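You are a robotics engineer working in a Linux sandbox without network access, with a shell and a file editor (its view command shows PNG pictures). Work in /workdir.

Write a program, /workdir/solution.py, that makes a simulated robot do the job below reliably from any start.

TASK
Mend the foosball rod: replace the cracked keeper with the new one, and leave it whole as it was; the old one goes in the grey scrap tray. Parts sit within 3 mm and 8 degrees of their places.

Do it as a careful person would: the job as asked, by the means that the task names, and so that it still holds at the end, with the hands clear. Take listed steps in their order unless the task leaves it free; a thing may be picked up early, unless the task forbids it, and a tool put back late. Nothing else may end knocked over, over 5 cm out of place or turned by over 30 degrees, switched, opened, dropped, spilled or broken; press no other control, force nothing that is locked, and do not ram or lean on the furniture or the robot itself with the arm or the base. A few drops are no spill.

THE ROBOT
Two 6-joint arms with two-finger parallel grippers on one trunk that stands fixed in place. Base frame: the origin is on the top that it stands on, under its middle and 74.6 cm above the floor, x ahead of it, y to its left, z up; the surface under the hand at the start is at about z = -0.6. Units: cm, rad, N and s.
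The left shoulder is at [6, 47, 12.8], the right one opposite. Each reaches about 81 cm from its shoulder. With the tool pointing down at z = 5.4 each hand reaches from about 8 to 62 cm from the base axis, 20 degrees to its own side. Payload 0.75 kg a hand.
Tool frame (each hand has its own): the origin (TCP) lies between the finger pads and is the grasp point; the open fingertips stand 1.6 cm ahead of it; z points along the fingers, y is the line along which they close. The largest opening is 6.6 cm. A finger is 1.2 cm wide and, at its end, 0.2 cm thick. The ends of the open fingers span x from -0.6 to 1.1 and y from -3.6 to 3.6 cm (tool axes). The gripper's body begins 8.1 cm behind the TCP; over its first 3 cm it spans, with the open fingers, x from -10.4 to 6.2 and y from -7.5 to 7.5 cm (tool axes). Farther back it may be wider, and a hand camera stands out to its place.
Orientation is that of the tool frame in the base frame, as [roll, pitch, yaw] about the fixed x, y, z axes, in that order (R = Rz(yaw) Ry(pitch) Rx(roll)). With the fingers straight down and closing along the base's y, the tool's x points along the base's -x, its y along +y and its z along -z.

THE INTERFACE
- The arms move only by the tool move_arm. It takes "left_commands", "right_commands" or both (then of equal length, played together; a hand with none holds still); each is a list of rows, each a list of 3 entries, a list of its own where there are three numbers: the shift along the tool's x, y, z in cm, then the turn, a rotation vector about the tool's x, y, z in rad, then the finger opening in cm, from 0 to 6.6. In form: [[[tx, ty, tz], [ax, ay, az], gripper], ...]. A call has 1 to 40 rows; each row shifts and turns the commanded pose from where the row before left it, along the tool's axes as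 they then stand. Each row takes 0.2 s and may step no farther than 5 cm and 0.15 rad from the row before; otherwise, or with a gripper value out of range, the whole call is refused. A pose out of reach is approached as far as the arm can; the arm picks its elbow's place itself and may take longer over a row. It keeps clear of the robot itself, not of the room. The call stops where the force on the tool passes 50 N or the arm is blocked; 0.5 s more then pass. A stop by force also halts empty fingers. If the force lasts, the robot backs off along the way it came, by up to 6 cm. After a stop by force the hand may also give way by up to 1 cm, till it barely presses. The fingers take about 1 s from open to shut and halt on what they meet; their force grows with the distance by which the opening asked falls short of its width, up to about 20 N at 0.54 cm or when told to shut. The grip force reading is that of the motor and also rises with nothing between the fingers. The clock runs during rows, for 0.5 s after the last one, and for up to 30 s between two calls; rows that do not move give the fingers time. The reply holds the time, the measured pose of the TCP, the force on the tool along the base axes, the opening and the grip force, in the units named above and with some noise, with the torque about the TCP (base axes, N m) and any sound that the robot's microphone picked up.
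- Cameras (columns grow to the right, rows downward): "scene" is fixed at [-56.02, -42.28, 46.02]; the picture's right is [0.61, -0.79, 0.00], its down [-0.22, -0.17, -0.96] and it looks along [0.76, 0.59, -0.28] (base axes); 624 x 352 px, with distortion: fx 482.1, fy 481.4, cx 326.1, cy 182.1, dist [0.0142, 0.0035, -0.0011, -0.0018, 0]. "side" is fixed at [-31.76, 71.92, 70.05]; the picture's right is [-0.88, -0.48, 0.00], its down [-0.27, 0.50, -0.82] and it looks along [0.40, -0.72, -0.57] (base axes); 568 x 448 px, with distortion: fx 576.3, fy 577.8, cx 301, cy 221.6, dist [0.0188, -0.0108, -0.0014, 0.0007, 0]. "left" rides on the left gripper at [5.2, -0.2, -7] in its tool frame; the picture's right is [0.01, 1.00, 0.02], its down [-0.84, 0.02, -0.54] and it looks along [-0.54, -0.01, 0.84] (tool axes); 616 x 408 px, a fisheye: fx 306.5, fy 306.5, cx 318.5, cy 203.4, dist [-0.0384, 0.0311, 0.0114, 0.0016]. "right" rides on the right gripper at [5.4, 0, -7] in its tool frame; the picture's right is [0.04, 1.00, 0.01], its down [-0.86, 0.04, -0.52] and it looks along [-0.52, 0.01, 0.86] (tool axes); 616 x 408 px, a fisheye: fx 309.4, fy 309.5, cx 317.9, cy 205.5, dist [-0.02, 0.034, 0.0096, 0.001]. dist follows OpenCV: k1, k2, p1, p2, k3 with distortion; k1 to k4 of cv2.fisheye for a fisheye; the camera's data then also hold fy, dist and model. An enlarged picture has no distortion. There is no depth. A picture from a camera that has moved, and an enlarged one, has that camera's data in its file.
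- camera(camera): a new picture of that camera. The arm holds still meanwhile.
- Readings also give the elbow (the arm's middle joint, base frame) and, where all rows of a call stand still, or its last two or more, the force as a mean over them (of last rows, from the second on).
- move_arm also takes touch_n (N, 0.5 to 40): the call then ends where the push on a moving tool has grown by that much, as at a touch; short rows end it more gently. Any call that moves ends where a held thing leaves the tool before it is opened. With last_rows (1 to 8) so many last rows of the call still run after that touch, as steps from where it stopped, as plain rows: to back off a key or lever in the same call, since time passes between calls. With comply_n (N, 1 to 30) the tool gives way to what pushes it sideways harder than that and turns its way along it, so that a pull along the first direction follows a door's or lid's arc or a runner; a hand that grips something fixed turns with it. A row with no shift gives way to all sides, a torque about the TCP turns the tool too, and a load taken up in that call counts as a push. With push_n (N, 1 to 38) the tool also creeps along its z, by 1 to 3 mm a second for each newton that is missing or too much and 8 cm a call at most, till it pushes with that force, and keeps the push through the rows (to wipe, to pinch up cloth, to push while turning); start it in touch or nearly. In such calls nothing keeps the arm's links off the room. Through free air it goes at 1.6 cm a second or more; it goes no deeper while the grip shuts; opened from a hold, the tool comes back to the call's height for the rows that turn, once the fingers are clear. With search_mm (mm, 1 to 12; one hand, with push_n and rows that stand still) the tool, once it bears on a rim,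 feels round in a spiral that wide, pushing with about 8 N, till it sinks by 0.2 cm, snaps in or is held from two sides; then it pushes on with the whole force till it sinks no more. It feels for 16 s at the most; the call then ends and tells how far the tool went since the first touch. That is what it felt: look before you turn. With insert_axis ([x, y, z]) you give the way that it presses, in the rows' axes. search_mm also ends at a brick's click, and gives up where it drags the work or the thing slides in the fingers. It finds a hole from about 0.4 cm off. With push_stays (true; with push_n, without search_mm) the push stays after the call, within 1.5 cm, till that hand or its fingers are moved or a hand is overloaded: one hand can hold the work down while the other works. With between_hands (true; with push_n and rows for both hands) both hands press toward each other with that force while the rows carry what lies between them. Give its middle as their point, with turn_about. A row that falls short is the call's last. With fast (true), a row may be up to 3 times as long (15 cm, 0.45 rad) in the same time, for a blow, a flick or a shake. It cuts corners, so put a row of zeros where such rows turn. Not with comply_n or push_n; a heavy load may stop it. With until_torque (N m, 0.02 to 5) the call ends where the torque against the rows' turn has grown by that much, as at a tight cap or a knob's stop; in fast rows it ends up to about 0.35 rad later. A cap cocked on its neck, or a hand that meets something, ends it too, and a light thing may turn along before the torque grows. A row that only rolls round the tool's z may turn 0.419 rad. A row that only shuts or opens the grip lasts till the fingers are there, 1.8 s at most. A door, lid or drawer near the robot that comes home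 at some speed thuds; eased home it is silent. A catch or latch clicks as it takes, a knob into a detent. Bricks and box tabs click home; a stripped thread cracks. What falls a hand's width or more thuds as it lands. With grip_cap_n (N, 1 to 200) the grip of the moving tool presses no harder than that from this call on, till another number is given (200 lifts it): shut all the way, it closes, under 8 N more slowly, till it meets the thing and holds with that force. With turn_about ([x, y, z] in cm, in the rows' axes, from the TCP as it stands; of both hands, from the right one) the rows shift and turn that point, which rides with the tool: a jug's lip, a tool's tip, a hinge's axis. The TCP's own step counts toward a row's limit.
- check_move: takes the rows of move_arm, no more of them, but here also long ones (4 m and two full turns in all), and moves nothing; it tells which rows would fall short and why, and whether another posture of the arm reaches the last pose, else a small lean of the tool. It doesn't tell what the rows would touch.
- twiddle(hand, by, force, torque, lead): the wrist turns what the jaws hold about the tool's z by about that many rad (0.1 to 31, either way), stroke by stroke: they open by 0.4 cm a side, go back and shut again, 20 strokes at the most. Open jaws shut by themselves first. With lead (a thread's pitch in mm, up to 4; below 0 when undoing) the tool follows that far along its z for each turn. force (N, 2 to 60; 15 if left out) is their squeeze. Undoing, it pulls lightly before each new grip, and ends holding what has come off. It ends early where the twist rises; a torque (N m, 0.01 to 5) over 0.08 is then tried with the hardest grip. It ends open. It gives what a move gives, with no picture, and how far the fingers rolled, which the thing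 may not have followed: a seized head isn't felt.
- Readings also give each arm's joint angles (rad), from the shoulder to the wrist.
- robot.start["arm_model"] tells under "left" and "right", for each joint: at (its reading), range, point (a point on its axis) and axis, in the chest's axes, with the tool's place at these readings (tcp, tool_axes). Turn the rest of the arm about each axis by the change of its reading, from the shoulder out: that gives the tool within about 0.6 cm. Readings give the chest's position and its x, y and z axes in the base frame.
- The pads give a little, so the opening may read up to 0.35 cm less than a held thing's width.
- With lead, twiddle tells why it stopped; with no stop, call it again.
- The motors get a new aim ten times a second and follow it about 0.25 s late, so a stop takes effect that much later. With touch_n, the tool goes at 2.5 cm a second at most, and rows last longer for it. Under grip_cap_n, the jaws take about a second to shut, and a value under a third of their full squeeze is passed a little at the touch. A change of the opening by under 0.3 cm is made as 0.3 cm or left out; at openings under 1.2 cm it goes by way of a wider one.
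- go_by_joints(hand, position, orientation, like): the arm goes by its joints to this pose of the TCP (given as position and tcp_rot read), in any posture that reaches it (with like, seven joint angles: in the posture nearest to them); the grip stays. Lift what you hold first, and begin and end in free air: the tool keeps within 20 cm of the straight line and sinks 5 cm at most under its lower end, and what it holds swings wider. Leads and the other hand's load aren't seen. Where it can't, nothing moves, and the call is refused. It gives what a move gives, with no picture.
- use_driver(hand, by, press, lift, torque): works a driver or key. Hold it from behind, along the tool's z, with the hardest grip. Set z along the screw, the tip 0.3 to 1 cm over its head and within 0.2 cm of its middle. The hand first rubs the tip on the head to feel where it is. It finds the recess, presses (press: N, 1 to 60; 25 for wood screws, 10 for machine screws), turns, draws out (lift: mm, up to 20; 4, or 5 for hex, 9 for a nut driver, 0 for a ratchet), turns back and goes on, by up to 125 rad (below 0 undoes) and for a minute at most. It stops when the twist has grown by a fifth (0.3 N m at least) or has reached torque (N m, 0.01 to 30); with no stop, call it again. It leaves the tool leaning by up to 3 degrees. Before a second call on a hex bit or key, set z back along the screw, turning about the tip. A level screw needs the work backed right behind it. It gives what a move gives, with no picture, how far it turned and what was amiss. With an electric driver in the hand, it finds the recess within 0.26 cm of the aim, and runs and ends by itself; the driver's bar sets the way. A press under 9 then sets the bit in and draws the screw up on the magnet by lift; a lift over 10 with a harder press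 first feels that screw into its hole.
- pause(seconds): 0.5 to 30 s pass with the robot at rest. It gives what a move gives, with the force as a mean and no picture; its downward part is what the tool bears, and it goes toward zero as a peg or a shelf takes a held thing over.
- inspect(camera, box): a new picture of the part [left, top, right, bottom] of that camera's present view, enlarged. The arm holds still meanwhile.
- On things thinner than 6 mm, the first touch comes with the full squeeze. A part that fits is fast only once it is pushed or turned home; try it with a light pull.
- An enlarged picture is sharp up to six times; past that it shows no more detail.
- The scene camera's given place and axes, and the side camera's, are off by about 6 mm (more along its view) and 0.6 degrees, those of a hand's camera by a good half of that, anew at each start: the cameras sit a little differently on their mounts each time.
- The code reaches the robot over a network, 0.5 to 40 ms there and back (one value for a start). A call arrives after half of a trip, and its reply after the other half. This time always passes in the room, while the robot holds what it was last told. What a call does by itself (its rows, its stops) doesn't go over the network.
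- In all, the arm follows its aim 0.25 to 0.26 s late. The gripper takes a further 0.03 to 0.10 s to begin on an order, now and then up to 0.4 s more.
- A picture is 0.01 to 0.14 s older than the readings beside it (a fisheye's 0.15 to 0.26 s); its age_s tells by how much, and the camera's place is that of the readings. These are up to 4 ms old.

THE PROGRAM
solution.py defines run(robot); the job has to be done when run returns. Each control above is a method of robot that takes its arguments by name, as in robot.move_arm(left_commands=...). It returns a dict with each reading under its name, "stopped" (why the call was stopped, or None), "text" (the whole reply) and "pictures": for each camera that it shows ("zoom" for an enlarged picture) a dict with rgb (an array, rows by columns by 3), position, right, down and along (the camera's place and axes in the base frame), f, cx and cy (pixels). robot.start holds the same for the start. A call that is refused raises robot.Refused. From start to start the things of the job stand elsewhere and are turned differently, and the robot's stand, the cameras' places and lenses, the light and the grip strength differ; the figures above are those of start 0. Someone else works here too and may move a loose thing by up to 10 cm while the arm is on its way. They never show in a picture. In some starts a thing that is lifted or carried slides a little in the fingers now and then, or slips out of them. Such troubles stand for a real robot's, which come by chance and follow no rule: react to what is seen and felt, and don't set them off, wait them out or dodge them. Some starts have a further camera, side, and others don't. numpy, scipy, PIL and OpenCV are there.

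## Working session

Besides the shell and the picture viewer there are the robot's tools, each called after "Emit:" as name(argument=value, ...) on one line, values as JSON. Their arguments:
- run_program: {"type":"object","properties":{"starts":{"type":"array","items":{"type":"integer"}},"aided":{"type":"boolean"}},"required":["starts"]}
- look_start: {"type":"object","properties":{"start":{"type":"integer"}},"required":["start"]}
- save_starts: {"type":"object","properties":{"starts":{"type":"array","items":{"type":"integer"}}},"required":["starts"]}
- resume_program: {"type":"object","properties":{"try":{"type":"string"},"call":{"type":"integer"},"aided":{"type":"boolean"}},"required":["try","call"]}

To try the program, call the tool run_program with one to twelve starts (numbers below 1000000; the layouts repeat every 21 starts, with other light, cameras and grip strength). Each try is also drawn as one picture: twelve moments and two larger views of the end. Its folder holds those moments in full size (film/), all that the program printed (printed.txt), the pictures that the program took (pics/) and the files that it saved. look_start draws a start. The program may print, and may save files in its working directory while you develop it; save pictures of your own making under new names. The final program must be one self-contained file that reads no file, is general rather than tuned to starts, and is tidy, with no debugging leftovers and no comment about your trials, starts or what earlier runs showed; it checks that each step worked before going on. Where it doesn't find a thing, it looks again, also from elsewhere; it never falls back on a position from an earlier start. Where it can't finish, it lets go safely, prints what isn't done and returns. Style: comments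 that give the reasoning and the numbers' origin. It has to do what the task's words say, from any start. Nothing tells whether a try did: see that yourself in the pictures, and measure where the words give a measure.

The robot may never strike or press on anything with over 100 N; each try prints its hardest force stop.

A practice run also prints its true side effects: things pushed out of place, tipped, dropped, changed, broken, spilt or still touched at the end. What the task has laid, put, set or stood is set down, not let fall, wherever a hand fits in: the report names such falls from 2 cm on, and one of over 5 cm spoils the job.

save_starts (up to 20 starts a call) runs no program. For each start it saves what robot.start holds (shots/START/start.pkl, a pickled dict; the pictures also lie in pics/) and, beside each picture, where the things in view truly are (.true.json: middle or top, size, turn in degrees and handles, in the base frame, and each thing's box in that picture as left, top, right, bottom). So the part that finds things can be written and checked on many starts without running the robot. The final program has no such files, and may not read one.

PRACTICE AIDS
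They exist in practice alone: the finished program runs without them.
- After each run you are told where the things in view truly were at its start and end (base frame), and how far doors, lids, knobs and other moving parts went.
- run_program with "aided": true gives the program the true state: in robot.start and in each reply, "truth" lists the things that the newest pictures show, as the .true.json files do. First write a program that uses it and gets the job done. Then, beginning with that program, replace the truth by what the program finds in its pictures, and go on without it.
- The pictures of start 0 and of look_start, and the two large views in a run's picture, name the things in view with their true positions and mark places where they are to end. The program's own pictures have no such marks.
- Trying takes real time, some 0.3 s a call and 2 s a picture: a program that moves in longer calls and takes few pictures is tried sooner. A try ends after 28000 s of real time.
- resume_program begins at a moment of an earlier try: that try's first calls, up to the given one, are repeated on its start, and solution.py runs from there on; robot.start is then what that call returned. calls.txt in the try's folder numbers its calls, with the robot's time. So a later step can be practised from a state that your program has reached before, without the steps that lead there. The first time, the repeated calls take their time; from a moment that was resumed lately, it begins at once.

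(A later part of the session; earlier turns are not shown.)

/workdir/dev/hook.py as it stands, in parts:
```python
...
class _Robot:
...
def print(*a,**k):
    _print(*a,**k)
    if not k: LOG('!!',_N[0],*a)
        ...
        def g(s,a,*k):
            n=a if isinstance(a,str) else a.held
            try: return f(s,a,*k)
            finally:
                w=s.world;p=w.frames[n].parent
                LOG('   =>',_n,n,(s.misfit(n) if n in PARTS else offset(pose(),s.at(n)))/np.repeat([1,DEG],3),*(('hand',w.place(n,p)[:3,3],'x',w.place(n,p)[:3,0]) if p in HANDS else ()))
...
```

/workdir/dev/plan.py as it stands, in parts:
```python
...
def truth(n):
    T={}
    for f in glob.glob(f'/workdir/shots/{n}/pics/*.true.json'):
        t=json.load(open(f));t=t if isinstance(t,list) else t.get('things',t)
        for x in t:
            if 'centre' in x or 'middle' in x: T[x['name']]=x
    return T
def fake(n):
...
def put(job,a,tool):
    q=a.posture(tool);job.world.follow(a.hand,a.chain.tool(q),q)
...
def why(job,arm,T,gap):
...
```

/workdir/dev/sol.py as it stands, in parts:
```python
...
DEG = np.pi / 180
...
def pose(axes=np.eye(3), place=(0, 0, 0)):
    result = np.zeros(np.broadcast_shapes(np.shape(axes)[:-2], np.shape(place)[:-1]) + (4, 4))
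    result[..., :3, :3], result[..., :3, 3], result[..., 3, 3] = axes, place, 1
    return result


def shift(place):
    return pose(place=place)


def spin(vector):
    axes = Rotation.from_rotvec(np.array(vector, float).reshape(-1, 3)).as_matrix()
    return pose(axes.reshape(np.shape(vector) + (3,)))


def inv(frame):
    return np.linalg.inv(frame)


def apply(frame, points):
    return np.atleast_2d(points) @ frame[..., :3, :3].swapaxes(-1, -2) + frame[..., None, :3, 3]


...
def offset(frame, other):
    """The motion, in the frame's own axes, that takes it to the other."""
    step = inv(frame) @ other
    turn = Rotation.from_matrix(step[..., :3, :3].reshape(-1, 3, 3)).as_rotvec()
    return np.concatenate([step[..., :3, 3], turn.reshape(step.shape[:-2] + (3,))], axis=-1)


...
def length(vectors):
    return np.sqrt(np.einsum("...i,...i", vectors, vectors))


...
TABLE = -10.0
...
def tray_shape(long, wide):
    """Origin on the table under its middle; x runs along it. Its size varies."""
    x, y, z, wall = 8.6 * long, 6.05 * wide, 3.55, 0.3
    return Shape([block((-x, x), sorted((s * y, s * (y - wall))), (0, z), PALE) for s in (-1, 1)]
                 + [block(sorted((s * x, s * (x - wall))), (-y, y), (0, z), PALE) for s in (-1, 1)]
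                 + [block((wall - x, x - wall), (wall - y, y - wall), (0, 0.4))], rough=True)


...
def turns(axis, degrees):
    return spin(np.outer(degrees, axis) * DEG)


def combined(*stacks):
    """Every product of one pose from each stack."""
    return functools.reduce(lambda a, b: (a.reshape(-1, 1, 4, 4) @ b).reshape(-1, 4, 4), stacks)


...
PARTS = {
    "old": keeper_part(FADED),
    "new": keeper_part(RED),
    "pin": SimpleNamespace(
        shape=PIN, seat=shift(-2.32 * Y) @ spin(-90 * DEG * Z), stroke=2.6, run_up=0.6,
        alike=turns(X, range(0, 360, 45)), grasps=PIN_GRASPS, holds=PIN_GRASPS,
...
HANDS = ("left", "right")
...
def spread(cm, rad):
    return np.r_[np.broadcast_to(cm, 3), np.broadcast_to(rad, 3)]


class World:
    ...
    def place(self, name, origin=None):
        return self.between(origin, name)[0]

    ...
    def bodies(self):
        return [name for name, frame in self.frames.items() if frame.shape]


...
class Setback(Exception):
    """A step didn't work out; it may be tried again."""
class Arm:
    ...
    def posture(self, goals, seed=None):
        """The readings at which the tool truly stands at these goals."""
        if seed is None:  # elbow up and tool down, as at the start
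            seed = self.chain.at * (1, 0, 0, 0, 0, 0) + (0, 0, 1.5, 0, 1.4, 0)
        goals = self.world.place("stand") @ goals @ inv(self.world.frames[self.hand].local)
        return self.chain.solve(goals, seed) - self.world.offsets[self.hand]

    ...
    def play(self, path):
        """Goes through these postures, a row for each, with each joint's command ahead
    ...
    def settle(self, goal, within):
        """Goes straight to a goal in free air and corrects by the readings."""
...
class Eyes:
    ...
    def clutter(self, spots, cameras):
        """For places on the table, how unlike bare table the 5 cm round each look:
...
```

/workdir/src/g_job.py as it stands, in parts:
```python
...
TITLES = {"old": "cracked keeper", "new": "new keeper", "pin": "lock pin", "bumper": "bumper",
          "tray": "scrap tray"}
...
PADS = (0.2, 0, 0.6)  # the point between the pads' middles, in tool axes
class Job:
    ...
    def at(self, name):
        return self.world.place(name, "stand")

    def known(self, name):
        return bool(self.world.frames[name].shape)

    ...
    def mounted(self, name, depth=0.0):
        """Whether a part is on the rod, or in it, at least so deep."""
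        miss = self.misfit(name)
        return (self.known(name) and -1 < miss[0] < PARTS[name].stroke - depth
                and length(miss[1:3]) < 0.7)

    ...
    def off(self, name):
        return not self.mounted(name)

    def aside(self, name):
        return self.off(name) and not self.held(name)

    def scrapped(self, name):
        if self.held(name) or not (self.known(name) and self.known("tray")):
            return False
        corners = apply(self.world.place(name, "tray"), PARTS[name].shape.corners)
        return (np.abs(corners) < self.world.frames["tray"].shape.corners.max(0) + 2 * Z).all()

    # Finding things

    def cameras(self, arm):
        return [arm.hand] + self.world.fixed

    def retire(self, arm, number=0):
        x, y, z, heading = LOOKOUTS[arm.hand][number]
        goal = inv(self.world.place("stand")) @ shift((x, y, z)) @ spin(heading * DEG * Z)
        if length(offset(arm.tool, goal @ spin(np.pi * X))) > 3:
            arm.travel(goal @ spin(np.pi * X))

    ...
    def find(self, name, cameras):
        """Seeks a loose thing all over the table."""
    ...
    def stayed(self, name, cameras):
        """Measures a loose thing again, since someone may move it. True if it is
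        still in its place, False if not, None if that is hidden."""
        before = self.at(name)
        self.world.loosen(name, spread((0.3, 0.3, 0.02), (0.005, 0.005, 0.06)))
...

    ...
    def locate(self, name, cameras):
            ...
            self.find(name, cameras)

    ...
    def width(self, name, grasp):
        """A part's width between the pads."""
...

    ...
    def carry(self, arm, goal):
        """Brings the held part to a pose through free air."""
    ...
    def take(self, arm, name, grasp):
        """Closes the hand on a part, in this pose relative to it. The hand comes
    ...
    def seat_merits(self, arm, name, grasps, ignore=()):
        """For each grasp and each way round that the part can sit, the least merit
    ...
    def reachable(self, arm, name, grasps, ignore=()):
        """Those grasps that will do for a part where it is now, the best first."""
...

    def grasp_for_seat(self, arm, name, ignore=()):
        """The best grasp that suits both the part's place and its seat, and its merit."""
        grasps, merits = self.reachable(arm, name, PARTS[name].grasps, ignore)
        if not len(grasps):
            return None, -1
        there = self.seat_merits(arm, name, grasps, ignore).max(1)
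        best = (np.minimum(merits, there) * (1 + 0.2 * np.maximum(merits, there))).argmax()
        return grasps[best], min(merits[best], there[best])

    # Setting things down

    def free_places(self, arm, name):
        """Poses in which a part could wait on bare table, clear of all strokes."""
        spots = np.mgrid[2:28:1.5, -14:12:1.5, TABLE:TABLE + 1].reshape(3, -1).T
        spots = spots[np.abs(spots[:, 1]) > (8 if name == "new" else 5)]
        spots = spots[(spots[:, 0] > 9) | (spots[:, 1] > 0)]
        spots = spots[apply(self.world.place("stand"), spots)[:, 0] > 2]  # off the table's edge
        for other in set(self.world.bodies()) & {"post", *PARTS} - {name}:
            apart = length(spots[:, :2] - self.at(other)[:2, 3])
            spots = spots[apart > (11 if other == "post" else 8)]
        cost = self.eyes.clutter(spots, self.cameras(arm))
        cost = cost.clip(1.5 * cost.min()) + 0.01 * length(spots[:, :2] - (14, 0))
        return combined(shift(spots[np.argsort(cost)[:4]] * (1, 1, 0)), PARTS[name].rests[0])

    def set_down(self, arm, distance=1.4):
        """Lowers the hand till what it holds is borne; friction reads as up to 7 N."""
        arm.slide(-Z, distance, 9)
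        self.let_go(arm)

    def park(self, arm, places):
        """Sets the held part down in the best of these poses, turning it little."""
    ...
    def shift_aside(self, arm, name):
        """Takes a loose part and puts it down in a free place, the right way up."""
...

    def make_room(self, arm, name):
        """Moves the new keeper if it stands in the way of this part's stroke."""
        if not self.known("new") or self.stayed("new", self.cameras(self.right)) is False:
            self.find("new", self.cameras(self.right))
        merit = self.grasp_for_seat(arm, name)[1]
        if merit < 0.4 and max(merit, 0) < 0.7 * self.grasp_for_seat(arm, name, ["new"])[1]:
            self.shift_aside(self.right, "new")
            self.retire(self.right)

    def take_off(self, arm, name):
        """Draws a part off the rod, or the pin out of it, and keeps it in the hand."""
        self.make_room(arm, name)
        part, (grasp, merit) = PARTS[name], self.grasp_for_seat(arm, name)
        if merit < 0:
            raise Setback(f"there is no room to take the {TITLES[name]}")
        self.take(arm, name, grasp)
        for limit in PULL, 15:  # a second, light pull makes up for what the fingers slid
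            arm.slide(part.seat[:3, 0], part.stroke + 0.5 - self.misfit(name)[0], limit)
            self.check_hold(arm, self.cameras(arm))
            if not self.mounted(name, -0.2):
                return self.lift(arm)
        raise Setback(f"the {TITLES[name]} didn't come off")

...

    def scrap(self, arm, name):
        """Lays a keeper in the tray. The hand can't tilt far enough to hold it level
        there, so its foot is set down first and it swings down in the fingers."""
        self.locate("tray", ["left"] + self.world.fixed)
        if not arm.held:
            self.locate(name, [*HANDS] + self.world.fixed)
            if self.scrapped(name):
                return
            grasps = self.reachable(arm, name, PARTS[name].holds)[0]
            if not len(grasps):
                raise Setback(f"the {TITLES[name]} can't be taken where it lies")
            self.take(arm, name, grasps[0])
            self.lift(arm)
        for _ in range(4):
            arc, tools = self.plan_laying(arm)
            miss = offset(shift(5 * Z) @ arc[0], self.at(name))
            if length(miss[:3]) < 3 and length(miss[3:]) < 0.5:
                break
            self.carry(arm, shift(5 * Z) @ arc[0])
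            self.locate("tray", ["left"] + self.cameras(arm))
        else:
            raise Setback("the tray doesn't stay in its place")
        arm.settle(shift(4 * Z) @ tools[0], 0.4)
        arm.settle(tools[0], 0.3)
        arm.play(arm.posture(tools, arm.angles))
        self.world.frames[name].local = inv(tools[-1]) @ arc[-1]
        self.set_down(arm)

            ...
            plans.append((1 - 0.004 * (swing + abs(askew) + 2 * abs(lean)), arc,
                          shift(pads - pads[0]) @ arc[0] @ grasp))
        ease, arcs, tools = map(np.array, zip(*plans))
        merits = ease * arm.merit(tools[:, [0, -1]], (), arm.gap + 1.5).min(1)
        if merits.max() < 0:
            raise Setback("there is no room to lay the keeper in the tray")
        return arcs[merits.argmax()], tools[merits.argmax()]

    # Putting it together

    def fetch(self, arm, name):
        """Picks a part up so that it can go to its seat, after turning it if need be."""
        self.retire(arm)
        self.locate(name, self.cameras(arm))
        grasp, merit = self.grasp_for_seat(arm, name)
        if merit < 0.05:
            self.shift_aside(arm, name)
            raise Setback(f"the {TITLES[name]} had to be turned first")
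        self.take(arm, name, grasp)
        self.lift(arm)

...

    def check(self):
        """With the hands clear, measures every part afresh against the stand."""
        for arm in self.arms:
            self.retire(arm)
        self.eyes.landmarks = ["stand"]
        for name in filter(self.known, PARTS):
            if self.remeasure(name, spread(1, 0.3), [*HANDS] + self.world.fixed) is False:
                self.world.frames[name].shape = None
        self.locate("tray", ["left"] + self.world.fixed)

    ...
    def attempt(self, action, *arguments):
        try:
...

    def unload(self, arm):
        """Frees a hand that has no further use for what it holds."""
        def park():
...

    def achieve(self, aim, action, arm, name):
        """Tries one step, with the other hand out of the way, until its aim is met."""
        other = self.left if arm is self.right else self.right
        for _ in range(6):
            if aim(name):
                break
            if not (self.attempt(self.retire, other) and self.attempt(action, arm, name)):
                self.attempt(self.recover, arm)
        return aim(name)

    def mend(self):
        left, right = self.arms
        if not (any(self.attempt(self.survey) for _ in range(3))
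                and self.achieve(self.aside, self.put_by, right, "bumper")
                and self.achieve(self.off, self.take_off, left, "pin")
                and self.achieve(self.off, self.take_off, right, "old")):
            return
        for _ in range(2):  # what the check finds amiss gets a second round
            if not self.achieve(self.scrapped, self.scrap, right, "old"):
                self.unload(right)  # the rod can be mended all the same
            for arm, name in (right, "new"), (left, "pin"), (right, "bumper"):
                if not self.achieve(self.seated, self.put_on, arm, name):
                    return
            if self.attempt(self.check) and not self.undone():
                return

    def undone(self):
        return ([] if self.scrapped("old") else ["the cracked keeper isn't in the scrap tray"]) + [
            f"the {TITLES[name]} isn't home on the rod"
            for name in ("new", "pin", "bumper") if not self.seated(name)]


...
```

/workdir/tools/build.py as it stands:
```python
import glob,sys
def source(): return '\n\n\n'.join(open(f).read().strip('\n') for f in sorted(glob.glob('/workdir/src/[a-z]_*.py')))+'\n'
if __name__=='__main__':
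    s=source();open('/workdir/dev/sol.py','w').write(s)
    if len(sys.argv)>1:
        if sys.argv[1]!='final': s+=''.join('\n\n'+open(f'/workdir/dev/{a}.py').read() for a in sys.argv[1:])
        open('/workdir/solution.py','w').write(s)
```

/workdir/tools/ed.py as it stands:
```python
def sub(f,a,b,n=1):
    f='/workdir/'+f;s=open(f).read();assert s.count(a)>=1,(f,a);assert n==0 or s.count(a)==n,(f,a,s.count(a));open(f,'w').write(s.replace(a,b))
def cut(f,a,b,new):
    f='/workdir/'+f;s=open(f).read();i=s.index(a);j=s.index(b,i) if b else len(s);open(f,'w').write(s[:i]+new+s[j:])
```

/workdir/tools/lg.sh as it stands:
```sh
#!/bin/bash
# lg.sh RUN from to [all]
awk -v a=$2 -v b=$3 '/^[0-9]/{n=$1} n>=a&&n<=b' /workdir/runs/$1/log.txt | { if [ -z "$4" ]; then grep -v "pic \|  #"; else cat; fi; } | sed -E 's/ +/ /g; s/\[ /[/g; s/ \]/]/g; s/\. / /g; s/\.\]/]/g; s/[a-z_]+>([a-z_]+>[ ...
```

```bash
cd /workdir && ls -la pics | head -40; python3 - <<'EOF'
import cv2,glob,numpy as np,os
best=[]
for f in glob.glob('/workdir/runs/00[2456]*/pics/*zoom*.png')[:400]:
    im=cv2.imread(f);g=im.astype(int);pale=((g.max(2)-g.min(2)<35)&(g.min(2)>120)).mean();e=cv2.Canny(im,80,160).mean()
    best.append((pale*e,f,im.shape))
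print(sorted(best)[-6:])
EOF
```

```text
total 20404
drwxr-xr-x  2 agent agent    4096 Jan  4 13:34 .
drwxr-xr-x 10 agent agent    4096 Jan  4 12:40 ..
-rw-r--r--  1 agent agent 1246225 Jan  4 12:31 a.png
-rw-r--r--  1 agent agent 2489846 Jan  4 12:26 b.png
-rw-r--r--  1 agent agent  406156 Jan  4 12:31 f0.png
-rw-r--r--  1 agent agent  382694 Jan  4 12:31 f1.png
-rw-r--r--  1 agent agent  451100 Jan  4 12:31 f2.png
-rw-r--r--  1 agent agent  354864 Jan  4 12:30 f3.png
-rw-r--r--  1 agent agent  487757 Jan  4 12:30 f36.png
-rw-r--r--  1 agent agent  462155 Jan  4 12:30 f38.png
-rw-r--r--  1 agent agent  330803 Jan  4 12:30 f7.png
-rw-r--r--  1 agent agent  355213 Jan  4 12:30 f8.png
-rw-r--r--  1 agent agent  524961 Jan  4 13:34 m.png
-rw-r--r--  1 agent agent 3176722 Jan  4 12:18 m_scene_0.png
-rw-r--r--  1 agent agent 3186781 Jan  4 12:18 m_scene_9.png
-rw-r--r--  1 agent agent 3559538 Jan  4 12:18 m_side_0.png
-rw-r--r--  1 agent agent 3436230 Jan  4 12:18 m_side_9.png
[(np.float64(5.746468385523588), '/workdir/runs/002_start15/pics/004_zoom.png', (350, 624, 3)), (np.float64(5.7568870003622745), '/workdir/runs/005_start15/pics/005_zoom.png', (350, 624, 3)), (np.float64(5.770326879050437), '/workdir/runs/002_start15/pics/001_zoom.png', (350, 624, 3)), (np.float64(5.926320979501268), '/workdir/runs/005_start15/pics/006_zoom.png', (350, 624, 3)), (np.float64(6.167175542091837), '/workdir/runs/006_start0/pics/007_zoom.png', (350, 624, 3)), (np.float64(6.313304747250232), '/workdir/runs/006_start10/pics/006_zoom.png', (350, 624, 3))]
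```

```bash
cd /workdir && python3 - <<'EOF'
import cv2,numpy as np
a=[cv2.imread(f) for f in ['runs/002_start15/pics/001_zoom.png','runs/006_start10/pics/006_zoom.png']]
cv2.imwrite('pics/m.png',np.hstack(a))
EOF
```

```text
(no output)
```

View /workdir/pics/m.png

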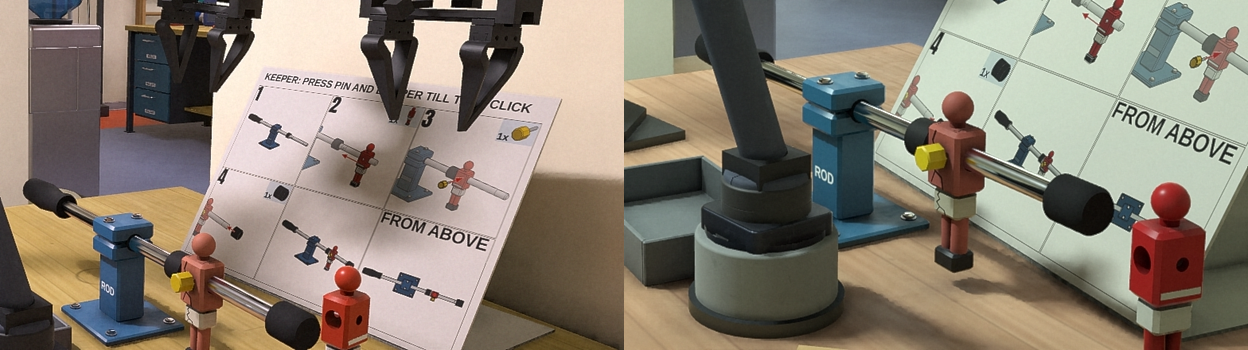

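```bash
cd /workdir && cat > /tmp/e6.py <<'EOF'
import sys;sys.path.insert(0,'/workdir/tools')
from ed import *
f='src/g_job.py'
cut(f,'    def scrap(self','    # Putting it together','')
sub(f,'    def check(self):','''    # Clearing up

    def plan_laying(self, arm, name, grasp):
        """How best to lay a keeper in the tray. The hand can't tilt far enough to hold
        it level there, so its foot is set down first and it swings down in the fingers.
        Returns the merit, and the keeper's and the tool's poses during that swing."""
        tray, by_faces = self.at("tray"), abs(grasp[1, 1]) > 0.7
        tray = shift((*tray[:2, 3], TABLE)) @ spin(np.arctan2(tray[1, 0], tray[0, 0]) * Z)
        # The floor is 0.4 cm thick, and the keeper's middle lies 2.1 cm below its bore.
        flat = (shift((2.1, 0, 0.4 + (1.8 if by_faces else 1.4))) @ spin(90 * DEG * Y)
                @ spin((0 if by_faces else 90) * DEG * Z))
        foot, plans = np.array([-6.55, 0, 0.9]), []
        for turn, askew, alike, swing in itertools.product(
                (0, 180), range(-20, 21, 10), PARTS[name].alike, range(0, 61, 10)):
            arc = shift(foot) @ turns(Y, np.linspace(-swing, 0, 13)) @ shift(-foot) @ flat @ alike
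            arc = tray @ spin((turn + askew) * DEG * Z) @ arc
            pads = apply(arc @ grasp, PADS)[:, 0]
            plans.append((1 - 0.004 * (swing + abs(askew)), arc,
                          shift(pads - pads[0]) @ arc[0] @ grasp))
        ease, arcs, tools = map(np.array, zip(*plans))
        merits = ease * arm.merit(tools[:, [0, -1]], [name], self.width(name, grasp) + 1.5).min(1)
        return merits.max(), arcs[merits.argmax()], tools[merits.argmax()]

    def scrap(self, arm, name):
        self.locate("tray", self.cameras(arm))
        if not arm.held:
            self.locate(name, [*HANDS] + self.world.fixed)
            if self.scrapped(name):
                return
            self.fetch(arm, name)
        for _ in range(4):
            merit, arc, tools = self.plan_laying(arm, name, self.world.place(arm.hand, name))
            if merit < 0:
                self.park(arm, self.free_places(arm, name))
                raise Setback(f"the {TITLES[name]} needs a better grip")
            miss = offset(shift(5 * Z) @ arc[0], self.at(name))
            if length(miss[:3]) < 3 and length(miss[3:]) < 0.5:
                break
            self.carry(arm, shift(5 * Z) @ arc[0])
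            self.locate("tray", self.cameras(arm))
        else:
            raise Setback("the tray doesn't stay in its place")
        arm.settle(shift(4 * Z) @ tools[0], 0.4)
        arm.settle(tools[0], 0.3)
        arm.play(arm.posture(tools, arm.angles))
        self.world.frames[name].local = inv(tools[-1]) @ arc[-1]
        self.set_down(arm)

    def check(self):''')
cut(f,'    def grasp_for_seat(','    # Setting things down','''    def best_grasp(self, arm, name, ignore=()):
        """The grasp that best suits both a part's place and what is to be done with
        it, and its merit."""
        to_tray = name == "old" and self.off(name)
        grasps, merits = self.reachable(
            arm, name, PARTS[name].holds if to_tray else PARTS[name].grasps, ignore)
        if not len(grasps):
            return None, -1
        there = ([self.plan_laying(arm, name, grasp)[0] for grasp in grasps] if to_tray
                 else self.seat_merits(arm, name, grasps, ignore).max(1))
        best = (np.minimum(merits, there) * (1 + 0.2 * np.maximum(merits, there))).argmax()
        return grasps[best], min(merits[best], there[best])

''')
sub(f,'grasp_for_seat','best_grasp',0)
sub(f,'''            self.shift_aside(arm, name)
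            raise Setback(f"the {TITLES[name]} had to be turned first")''','''            near = len(self.reachable(arm, name, PARTS[name].holds)[0])
            self.shift_aside(arm if near else self.right, name)
            raise Setback(f"the {TITLES[name]} had to be moved first")''')
sub(f,'"""Picks a part up so that it can go to its seat, after turning it if need be."""','"""Picks a part up, after moving and turning it if no grasp suits otherwise."""')
cut(f,'    def free_places(','    def set_down(','''    def free_places(self, arm, name):
        """Poses in which a part could wait on bare table, clear of all strokes."""
        spots = np.mgrid[-4:28:1.5, -14:12:1.5, TABLE:TABLE + 1].reshape(3, -1).T
        spots = spots[np.abs(spots[:, 1]) > (8 if name in ("old", "new") else 5)]
        spots = spots[(spots[:, 0] > 9) | (spots[:, 1] > 0)]
        spots = spots[apply(self.world.place("stand"), spots)[:, 0] > 2]  # off the table's edge
        for other in set(self.world.bodies()) & {"post", *PARTS} - {name}:
            apart = length(spots[:, :2] - self.at(other)[:2, 3])
            spots = spots[apart > (11 if other == "post" else 8)]
        cost = self.eyes.clutter(spots, self.cameras(arm))
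        # What the left hand is to fetch should wait nearer to its side.
        wish = (4, 0) if name in ("old", "pin") else (19, 0)
        cost = cost.clip(1.5 * cost.min()) + 0.01 * length(spots[:, :2] - wish)
        return combined(shift(spots[np.argsort(cost)[:4]] * (1, 1, 0)), PARTS[name].rests[0])

''')
cut(f,'                and self.achieve(self.off, self.take_off, right, "old")','    def undone(','''                and self.achieve(self.aside, self.put_by, right, "old")):
            return
        for _ in range(2):  # what the check finds amiss gets a second round
            whole = all(self.achieve(self.seated, self.put_on, arm, name)  # in the leaflet's order
                        for arm, name in ((right, "new"), (left, "pin"), (right, "bumper")))
            self.unload(left)
            self.unload(right)
            self.achieve(self.scrapped, self.scrap, left, "old")
            if not whole or self.attempt(self.check) and not self.undone():
                return

''')
EOF
python3 /tmp/e6.py && python3 tools/build.py hook && cat > dev/y2.py <<'EOF'
from plan import *
import time
for n in (3,5,8,12,19,4):
    job=fake(n);job.world.put('new','stand',pose(),spread(0,0),PARTS['new'].shape)
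    o=[];t=time.time()
    for p in (2,8.5),(12,8.5),(20,8.5),(12,-9):
        job.world.put('old','stand',shift((*p,-1.35)),spread(0,0),PARTS['old'].shape)
        g,m=job.best_grasp(job.left,'old');r=length(job.world.place('old')[:2,3]-(6,47))
        if g is None: o.append(f'r{r:.0f} none');continue
        M,arc,tools=job.plan_laying(job.left,'old',g)
        o.append(f'r{r:.0f} {m:.2f} lay{M:.2f} tilt{np.arccos(-g[2,2])/DEG:.0f} z{apply(g,PADS)[0,2]:.0f} swing{np.arcsin(arc[0][2,2])/DEG:.0f} |')
    print(n,*o,round(time.time()-t))
EOF
cd dev && OMP_NUM_THREADS=1 python3 y2.py
```

```text
3 r53 0.42 lay1.05 tilt20 z3 swing60 | r62 0.40 lay1.05 tilt20 z3 swing60 | r69 0.25 lay0.29 tilt40 z3 swing60 | r57 0.68 lay0.68 tilt10 z0 swing60 | 5
5 r55 1.14 lay1.14 tilt40 z0 swing40 | r64 1.13 lay1.14 tilt40 z0 swing40 | r71 0.77 lay1.14 tilt40 z0 swing40 | r59 0.97 lay0.97 tilt10 z0 swing60 | 5
8 r54 0.50 lay0.50 tilt0 z0 swing50 | r63 0.38 lay1.05 tilt20 z3 swing60 | r70 0.25 lay0.29 tilt40 z3 swing60 | r58 0.60 lay0.80 tilt50 z-2 swing20 | 4
12 r55 1.03 lay1.03 tilt20 z0 swing60 | r64 0.96 lay1.03 tilt20 z0 swing60 | r71 0.26 lay1.06 tilt50 z3 swing50 | r59 0.11 lay0.15 tilt20 z3 swing60 | 4
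19 r59 0.41 lay1.03 tilt20 z3 swing60 | r68 0.37 lay0.50 tilt40 z3 swing60 | r76 none r63 1.06 lay1.13 tilt40 z0 swing40 | 4
4 r56 0.54 lay0.54 tilt0 z-2 swing60 | r65 0.30 lay1.00 tilt30 z3 swing60 | r72 0.14 lay0.14 tilt50 z3 swing60 | r60 1.09 lay1.12 tilt40 z0 swing30 | 4
```

```bash
cd /workdir/dev && python3 - <<'EOF'
from plan import *
for n in range(20):
    job=fake(n)
    if not job: continue
    T=truth(n);S=inv(job.world.place('stand'));L=T['leaflet'];P=S@shift(L['centre'])@spin(L['yaw']*DEG*Z);s=L['size']
    c=apply(P,[(-s[0]/2,-s[1]/2,0),(s[0]/2,-s[1]/2,0)])[:,:2].round(0)
    print(n,'leaflet foot',c[0],c[1],'new',job.at('new')[:2,3].round(0),'holder',apply(S,T['figure holder']['centre'])[0,:2].round(0) if 'figure holder' in T else None,'post',S[:2,3].round(0),[k for k in T if k not in('leaflet','figure holder','new keeper','cracked keeper','yellow lock pin','black end bumper','grey scrap tray')])
EOF
```

```text
0 leaflet foot [-23.  18.] [19. 22.] new [5. 9.] holder [ 15. -12.] post [  1. -15.] []
2 leaflet foot [-31.  19.] [9. 5.] new [20. -6.] holder [ 12. -12.] post [  1. -19.] []
3 leaflet foot [-14.  12.] [28. 17.] new [13.  5.] holder [ 13. -14.] post [  3. -14.] []
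4 leaflet foot [-32.  11.] [10. 10.] new [6. 4.] holder [10. -7.] post [  0. -21.] []
5 leaflet foot [-26.  23.] [15. 13.] new [12. 10.] holder None post [  0. -12.] []
6 leaflet foot [-28.  16.] [14. 19.] new [9. 9.] holder [ 15. -16.] post [ -1. -18.] []
7 leaflet foot [-17.  10.] [24. 19.] new [21. -9.] holder [ 11. -13.] post [  1. -16.] []
8 leaflet foot [-15.   7.] [25. 19.] new [21. -6.] holder None post [  2. -11.] []
9 leaflet foot [-13.   8.] [27. 21.] new [-0. -9.] holder [ 14. -11.] post [  1. -18.] []
10 leaflet foot [-27.  11.] [15.  5.] new [19.  1.] holder None post [ -4. -13.] []
12 leaflet foot [-20.  21.] [22. 16.] new [17.  7.] holder [12. -7.] post [ -0. -10.] []
13 leaflet foot [-17.  21.] [25. 18.] new [ 1. 10.] holder [ 13. -16.] post [  1. -13.] []
14 leaflet foot [-27.  13.] [14. 19.] new [12.  6.] holder [10. -9.] post [ -0. -18.] []
15 leaflet foot [-31.  19.] [11. 23.] new [10.  8.] holder [ 18. -12.] post [ -0. -19.] []
16 leaflet foot [-19.  17.] [23. 16.] new [20. -6.] holder None post [ -2. -14.] []
17 leaflet foot [-27.  16.] [15. 18.] new [-3.  9.] holder [ 15. -13.] post [  1. -11.] []
18 leaflet foot [-30.  19.] [12. 14.] new [0. 7.] holder [ 17. -15.] post [ -1. -20.] []
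19 leaflet foot [-29.   9.] [11. 23.] new [15. -5.] holder None post [ -3. -17.] []
```

```bash
cd /workdir && cat > dev/y4.py <<'EOF'
from plan import *
def plan(self,arm,grasp):
    tray=self.at('tray');tray = shift((*tray[:2, 3], TABLE)) @ spin(np.arctan2(tray[1, 0], tray[0, 0]) * Z)
    flat = shift((2.1, 0, 2.2)) @ spin(90 * DEG * Y);foot=np.array([-6.55, 0, 0.9]);P=[];K=[]
    for k in itertools.product((0,180),range(-30,31,10),range(-20,21,10),(0,1),range(20,71,10)):
        turn,askew,lean,al,swing=k
        arc = shift(foot+abs(lean)*0.035*Z) @spin(lean*DEG*X)@ turns(Y, np.linspace(-swing, 0, 2)) @ shift(-foot) @ flat @ PARTS['old'].alike[al]
        arc = tray @ spin((turn + askew) * DEG * Z) @ arc
        pads = apply(arc @ grasp, PADS)[:, 0];P.append(shift(pads - pads[0]) @ arc[0] @ grasp);K.append(k)
    P=np.array(P);m=arm.merit(P,['old'],3.8).min(1);return m.max(),K[m.argmax()],P[m.argmax()]
for n in range(20):
    job=fake(n)
    if not job: continue
    for k in 'pin','bumper': job.world.frames[k].shape=None
    T=truth(n)
    if 'grey scrap tray' in T: s=T['grey scrap tray']['size'];job.world.frames['tray'].shape=tray_shape(s[0]/17.2,s[1]/12.1)
    R=[plan(job,job.right,PARTS['old'].grasps[i]) for i in (12,14,16,18,20,22,24)]
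    b=max(R,key=lambda r:r[0])
    print(n,job.world.place('tray')[:2,3].round(0),np.array([r[0] for r in R]).round(1),b[1],why(job,job.right,b[2][0],3.8),'|',why(job,job.right,b[2][1],3.8))
EOF
cd dev && OMP_NUM_THREADS=1 python3 y4.py
```

```text
0 [ 4. 18.] [1.1 1.  1.  1.  0.5 0.4 0.5] (0, -30, -20, 0, 50) lee0.32 | lee0.37 tray1.5
2 [ 5. 18.] [1.2 1.2 1.2 1.  0.9 0.9 1.1] (0, 0, 0, 0, 30) lee0.43 | lee0.45
3 [ 1. 20.] [1.  0.9 0.9 0.9 0.4 0.4 0.4] (0, -20, -20, 0, 40) lee0.32 | lee0.38 tray1.3
4 [ 9. 17.] [1.2 1.2 1.2 1.2 1.1 1.  1. ] (0, -30, -10, 0, 40) lee0.35 | lee0.41
5 [ 2. 19.] [0.7 0.7 0.6 0.2 0.  0.5 0.8] (0, -10, -20, 1, 50) lee0.20 | lee0.34 tray1.4 post1.0
6 [ 3. 17.] [1.2 1.2 1.2 1.1 0.6 0.4 0.7] (0, -30, -20, 0, 50) lee0.36 | lee0.40
7 [ 2. 20.] [1.1 1.  0.9 0.7 0.7 0.7 0.7] (0, -30, -20, 0, 40) lee0.34 | lee0.38 tray1.4
8 [-0. 20.] [0.8 0.5 0.5 0.4 0.3 0.4 0.4] (0, -20, -20, 0, 40) lee0.25 | lee0.33 tray1.3 post1.1
9 [ 3. 17.] [1.1 1.1 1.1 1.  0.6 0.4 0.4] (0, -30, -20, 0, 50) lee0.32 | lee0.39
10 [ 1. 18.] [1.2 1.2 1.  0.6 0.3 0.2 0.5] (0, -20, -20, 0, 40) lee0.40 | lee0.43
12 [ 0. 18.] [1.  0.6 0.6 0.5 0.1 0.1 0.5] (0, -30, -20, 0, 50) lee0.25 | lee0.35 stand1.4 post1.4
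13 [ 0. 18.] [1.  0.8 0.8 0.6 0.3 0.3 0.5] (0, -10, -20, 0, 40) lee0.32 | lee0.39 tray1.3
14 [ 2. 19.] [1.  1.  1.  0.6 0.2 0.2 1. ] (0, -20, -20, 0, 60) lee0.31 | lee0.43 tray1.5 post1.3
15 [ 5. 17.] [1.2 1.2 1.2 1.1 1.  1.1 1.2] (0, 30, 10, 1, 40) lee0.36 | lee0.42
16 [ 1. 17.] [1.1 1.  1.  0.9 0.5 0.3 0.6] (0, -30, -20, 0, 50) lee0.32 | lee0.41 tray1.4
17 [ 1. 18.] [0.9 0.9 0.9 0.4 0.3 0.1 0.1] (0, -20, -20, 0, 40) lee0.40 stand1.3 | lee0.43 stand1.1
18 [ 4. 17.] [1.2 1.2 1.2 1.1 1.  0.9 0.9] (0, -30, -20, 0, 40) lee0.48 | lee0.47
19 [ 4. 15.] [1.2 1.2 1.1 1.  0.8 0.8 0.9] (0, 30, 10, 0, 40) lee0.46 | lee0.51 post1.5
```

```bash
cd /workdir && cat > /tmp/e7.py <<'EOF'
import sys;sys.path.insert(0,'/workdir/tools')
from ed import *
f='src/g_job.py'
cut(f,'        for turn, askew, alike, swing','        return merits.max(), arcs','''        # Askew by 24 degrees it still fits; that and a lean get the forearm past the post.
        for turn, askew, lean, alike, swing in itertools.product(
                (0, 180), range(-24, 25, 12), range(-20, 21, 10), PARTS[name].alike,
                range(0, 61, 12)):
            arc = (tray @ spin((turn + askew) * DEG * Z) @ shift(foot + 2 * abs(lean) * DEG * Z)
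                   @ spin(lean * DEG * X) @ turns(Y, np.linspace(-swing, 0, 13))
                   @ shift(-foot) @ flat @ alike)
            pads = apply(arc @ grasp, PADS)[:, 0]
            plans.append((1 - 0.005 * (swing + abs(askew) + abs(lean)), arc,
                          shift(pads - pads[0]) @ arc[0] @ grasp))
        ease, arcs, tools = map(np.array, zip(*plans))
        merits = arm.merit(tools[:, [0, -1]], [name], self.width(name, grasp) + 1.2)
        merits = ease * merits.min(1).clip(max=0.9)
''')
cut(f,'    def best_grasp(','    # Setting things down','''    def best_grasp(self, arm, name, ignore=(), laying=True):
        """The grasp that best suits a part's place and all that is to be done with
        it, and its merit."""
        along_rod = name != "old" or self.mounted(name)
        grasps, *merits = self.reachable(
            arm, name, PARTS[name].grasps if along_rod else PARTS[name].holds, ignore)
        if not len(grasps):
            return None, -1
        if along_rod:
            merits.append(self.seat_merits(arm, name, grasps, ignore).max(1))
        if name == "old" and laying:  # once it is off the rod, it could also be taken anew
            merits.append([max(self.plan_laying(arm, name, grasp)[0], 0.1 * along_rod)
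                           for grasp in grasps])
        least = np.min(merits, 0)
        best = (least * (1 + 0.2 * np.mean(merits, 0).clip(0))).argmax()
        return grasps[best], least[best]

''')
cut(f,'    def make_room(','        self.take(arm, name, grasp)\n        for limit','''    def make_room(self, arm, name):
        """Moves any loose part that stands in the way of this one."""
        for other in PARTS:
            if other == name or not self.aside(other) or self.scrapped(other):
                continue
            if self.stayed(other, self.cameras(self.right)) is False:
                self.find(other, self.cameras(self.right))
            merit = max(self.best_grasp(arm, name, (), False)[1], 0)
            if merit < 0.4 and merit < 0.7 * self.best_grasp(arm, name, [other], False)[1]:
                self.shift_aside(self.right, other)
                self.retire(self.right)

    def take_off(self, arm, name):
        """Draws a part off the rod, or the pin out of it, and keeps it in the hand."""
        self.make_room(arm, name)
        part, (grasp, merit) = PARTS[name], self.best_grasp(arm, name)
        if merit < 0:
            raise Setback(f"there is no room to take the {TITLES[name]}")
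''')
sub(f,'''        return not self.mounted(name)

    def aside''','''        return self.known(name) and not self.mounted(name)

    def aside''')
sub(f,'    # Finding things','''    def stowed(self, name):
        """Whether a keeper lies in the tray, or at least stands safely on the table."""
        return self.scrapped(name) or self.aside(name) and self.at(name)[2, 2] > 0.99

    # Finding things''')
sub(f,'''        self.locate(name, self.cameras(arm))
        grasp, merit''','''        self.locate(name, self.cameras(arm))
        self.make_room(arm, name)
        grasp, merit''')
sub(f,'''            self.locate(name, [*HANDS] + self.world.fixed)
            if self.scrapped(name):
                return
            self.fetch''','''            self.fetch''')
sub(f,'''        self.locate("tray", self.cameras(arm))
        if not arm.held:
            self.fetch(arm, name)''','''        self.locate("tray", self.cameras(self.left))
        if self.scrapped(name):
            return
        if not arm.held:
            self.fetch(arm, name)''')
sub(f,'''            self.locate("tray", self.cameras(arm))
        else''','''            self.locate("tray", [*HANDS] + self.world.fixed)
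        else''')
cut(f,'    def achieve(','    def mend(','''    def achieve(self, aim, action, arm, name):
        """Tries one step, with the other hand out of the way, until its aim is met.
        A part that has got lost is sought first."""
        def step():
            self.retire(self.left if arm is self.right else self.right)
            if not self.known(name):
                self.find(name, self.cameras(arm))
            if not aim(name):
                action(arm, name)
        for _ in range(7):
            if not aim(name) and not self.attempt(step):
                self.attempt(self.recover, arm)
        return aim(name)

''')
sub(f,'''self.achieve(self.aside, self.put_by, right, "old")):
            return
''','''self.achieve(self.off, self.take_off, right, "old")):
            return
        # If the right hand can't get to the tray, the left one does it when it is free.
        self.achieve(self.stowed, self.scrap, right, "old")
        self.unload(right)
''')
EOF
python3 /tmp/e7.py && python3 tools/build.py hook
```

```text
(no output)
```

Emit:
run_program(starts=[12,5,10,9])

```text
start 12: the program ran to its end; ended at 435 s after 372 calls; force stops 0; side effects: none; picture: runs/015_start12/film.png
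truly, at the start (base frame, cm): new keeper middle [11.9, -20.7, 5.7], turned -77.0 degrees; yellow lock pin middle [8.4, -2.2, 9.2], turned -104.0 degrees; black end bumper middle [6.2, -14.6, 9.2], turned 76.0 degrees; cracked keeper middle [9.4, -2.4, 7.1], turned -104.0 degrees; grey scrap tray top [0.2, 17.8, -0.4], turned -97.0 degrees; leaflet middle [36.4, -11.6, 12.5], turned -111.0 degrees; figure holder middle [-0.3, -12.1, 0.9], turned 64.0 degrees; grey scrap tray middle [0.2, 17.8, 1.1], turned -97.0 degrees
truly, at the end (base frame, cm): new keeper middle [9.3, -2.4, 7.1], turned -104.0 degrees; yellow lock pin middle [8.5, -2.2, 9.2], turned -104.0 degrees; black end bumper middle [6.2, -14.6, 9.2], turned -14.0 degrees; cracked keeper middle [0.0, 17.6, 1.4], turned 88.0 degrees; grey scrap tray top [0.2, 17.8, -0.4], turned -97.0 degrees; leaflet middle [36.4, -11.6, 12.5], turned -111.0 degrees; figure holder middle [-0.3, -12.1, 0.9], turned 64.0 degrees; grey scrap tray middle [0.2, 17.8, 1.1], turned -97.0 degrees
The rod is mended.

start 5: the program ran to its end; ended at 490 s after 485 calls; force stops 0; side effects: none; picture: runs/015_start5/film.png
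truly, at the start (base frame, cm): new keeper middle [19.1, -16.0, 6.3], turned 85.0 degrees; yellow lock pin middle [11.1, -1.9, 9.8], turned -102.0 degrees; black end bumper middle [9.4, -14.4, 9.8], turned 78.0 degrees; cracked keeper middle [12.0, -2.1, 7.6], turned -102.0 degrees; grey scrap tray top [1.9, 18.6, 0.1], turned -121.0 degrees; leaflet middle [39.4, -4.8, 13.0], turned -115.0 degrees; grey scrap tray middle [1.9, 18.6, 1.5], turned -121.0 degrees
truly, at the end (base frame, cm): 
Setback: a place is out of reach.
Setback: a place is out of reach.
Setback: a place is out of reach.
Setback: a place is out of reach.
Setback: a place is out of reach.
Setback: a place is out of reach.
Setback: a place is out of reach.
Setback: the lock pin isn't where the hand should have it.
Setback: the lock pin isn't where the hand should have it.
Setback: the lock pin isn't where the hand should have it.
Setback: the lock pin isn't where the hand should have it.
Setback: the lock pin isn't where the hand should have it.
Setback: the lock pin isn't where the hand should have it.
Setback: the lock pin isn't where the hand should have it.
Setback: there is no place to put the lock pin down.
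Setback: there is no place to put the lock pin down.
Setback: the hand met something.
Setback: no free way for the arm.
Setback: no free way for the arm.
Setback: no free way for the arm.
Setback: no free way for the arm.
Setback: no free way for the arm.
Setback: no free way for the arm.
Not done: the cracked keeper isn't in the scrap tray; the lock pin isn't home on the rod; the bumper isn't home on the rod.

start 10: the program ran to its end; ended at 465 s after 400 calls; force stops 0; side effects: none; picture: runs/015_start10/film.png
truly, at the start (base frame, cm): new keeper middle [11.7, -24.4, 5.6], turned -17.0 degrees; yellow lock pin middle [12.0, -5.3, 9.1], turned -97.0 degrees; black end bumper middle [11.3, -17.9, 9.1], turned 83.0 degrees; cracked keeper middle [12.9, -5.5, 7.0], turned -97.0 degrees; grey scrap tray top [2.0, 14.8, -0.5], turned -101.0 degrees; leaflet middle [30.9, -2.9, 12.3], turned -104.0 degrees
truly, at the end (base frame, cm): new keeper middle [12.9, -5.4, 7.0], turned 83.0 degrees; yellow lock pin middle [12.0, -5.3, 9.1], turned -97.0 degrees; black end bumper middle [11.3, -17.9, 9.1], turned -7.0 degrees; cracked keeper middle [2.1, 14.9, 1.3], turned -96.0 degrees; grey scrap tray top [2.2, 15.6, -0.5], turned -100.0 degrees; leaflet middle [30.9, -2.9, 12.3], turned -104.0 degrees; figure holder middle [-6.5, -14.6, 0.8], turned -50.0 degrees; grey scrap tray middle [2.2, 15.6, 0.8], turned -100.0 degrees
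The rod is mended.

start 9: the program ran to its end; ended at 504 s after 440 calls; force stops 0; side effects: none; picture: runs/015_start9/film.png
truly, at the start (base frame, cm): new keeper middle [9.5, -0.3, 5.6], turned -7.0 degrees; yellow lock pin middle [17.5, -1.8, 9.1], turned -98.0 degrees; black end bumper middle [16.7, -14.4, 9.1], turned 82.0 degrees; cracked keeper middle [18.4, -2.0, 6.9], turned -98.0 degrees; grey scrap tray top [3.4, 17.1, -0.5], turned -99.0 degrees; leaflet middle [41.7, -9.2, 12.3], turned -80.0 degrees; figure holder middle [5.8, -14.4, 0.8], turned -70.0 degrees; grey scrap tray middle [3.4, 17.1, 0.9], turned -99.0 degrees
truly, at the end (base frame, cm): new keeper middle [18.5, -2.0, 6.9], turned 82.0 degrees; yellow lock pin middle [17.4, -1.9, 9.0], turned -97.0 degrees; black end bumper middle [16.7, -14.4, 9.1], turned 172.0 degrees; cracked keeper middle [3.7, 17.1, 1.3], turned 92.0 degrees; grey scrap tray top [3.4, 17.1, -0.5], turned -99.0 degrees; figure holder middle [5.8, -14.3, 0.8], turned -71.0 degrees; grey scrap tray middle [3.4, 17.1, 0.9], turned -99.0 degrees; leaflet middle [41.7, -9.2, 12.3], turned -80.0 degrees
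Setback: the new keeper isn't home.
Setback: the bumper doesn't show where it was.
The rod is mended.
```

View /workdir/runs/015_start5/film.png

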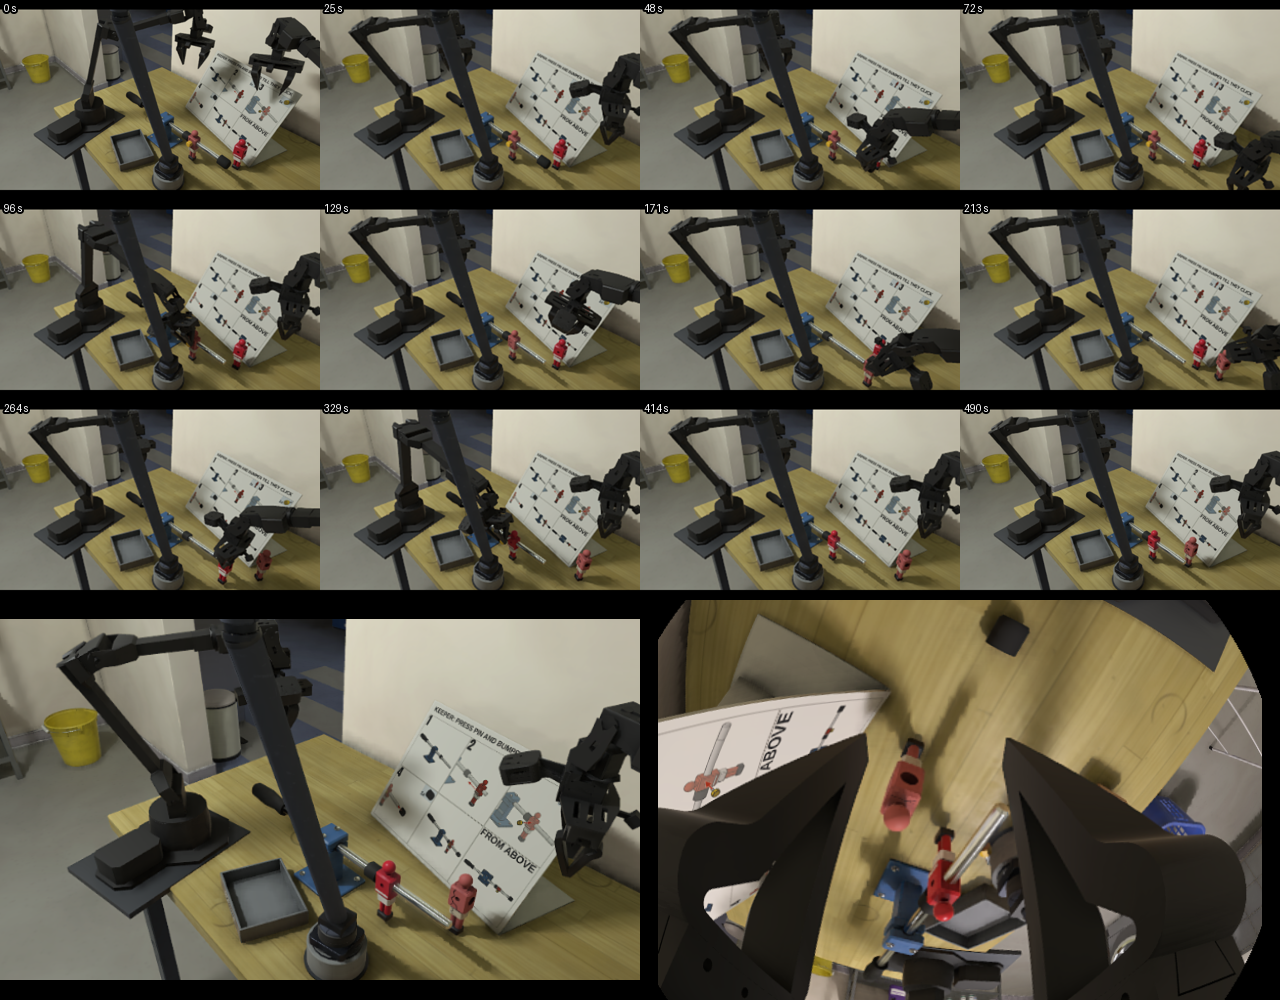

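```bash
cd /workdir && grep '!!' runs/015_start5/log.txt | awk '{print $2}' | tr '\n' ' '; grep '!!' runs/015_start9/log.txt; n=$(grep -m1 '!!' runs/015_start5/log.txt | awk '{print $2}'); tools/lg.sh 015_start5 $((n-22)) $((n+3))
```

```text
165 170 175 180 185 190 195 296 306 316 326 336 346 356 360 364 410 442 447 452 457 462 467 485 !! 256 Setback: the new keeper isn't home.
!! 343 Setback: the bumper doesn't show where it was.
!! 440 The rod is mended.
143 t152 r take_off>slide 5 p [6.85 0.05 0.44] F [-8 -1 -1] g 2.76 25.6
144 t154 r take_off>slide 5 p [8.44 0.07 0.45] F [-8 -1 -1] g 2.76 26.1
145 t155 r take_off>slide 5 p [9.87 0.05 0.55] F [-8 -2 -2] g 2.76 26.0
146 t157 r take_off>slide 5 p [11.18 0 0.55] F [-8 -0 -3] g 2.76 25.6
147 t158 r take_off>slide 5 p [12.34 -0 0.56] F [-7 -1 -2] g 2.76 25.7
148 t160 r take_off>slide 5 p [13.23 0 0.55] F [-8 -1 -3] g 2.76 26.0
149 t162 r take_off>slide 5 p [13.83 0 0.57] F [-8 -1 -3] g 2.76 26.2
150 t163 r take_off>slide 5 p [14.24 0.03 0.59] F [-8 -1 -3] g 2.76 26.2
151 t165 r take_off>slide 5 p [14.56 -0.02 0.59] F [-9 -0 -5] g 2.76 26.1
152 t166 r take_off>slide 5 p [14.91 -0.05 0.62] F [-7 -1 -3] g 2.76 26.3
153 t168 r take_off>slide 5 p [15.17 -0.05 0.81] F [-7 -1 -1] g 2.76 26.3
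154 t169 r take_off>slide 5 p [15.42 -0.03 1.01] F [-7 -1 -1] g 2.76 25.4
155 t171 r take_off>slide 5 p [15.5 -0.05 1.09] F [-7 -1 -1] g 2.76 25.6
156 t172 r take_off>slide 5 p [15.66 -0.04 1.06] F [-7 -2 -2] g 2.76 26.3
157 t174 r slide>relax 7 p [15.68 -0.02 1.04] F [-4 0 -3] g 2.76 26.2
 => check_hold old [15.39 -0.05 0.64 0.05 -0.01 -0.23] hand [0.09 -0.01 0.49] x [-0.86 0.01 -0.5]
161 t177 r take_off>lift 9 p [15.77 0.17 3.96] F [-1 1 -6] g 2.76 25.7
 => stayed tray [-17.99 -14.24 -10.2 0.53 -0.49 161.84]
 => check_hold old [15.45 0.16 3.52 0.17 0.04 -0.46] hand [0.09 -0.01 0.47] x [-0.86 0.01 -0.5]
!! 165 Setback: a place is out of reach.
166 t180 r recover>relax 7 p [15.84 0.04 3.94] F [-1 0 -5] g 2.76 25.8
```

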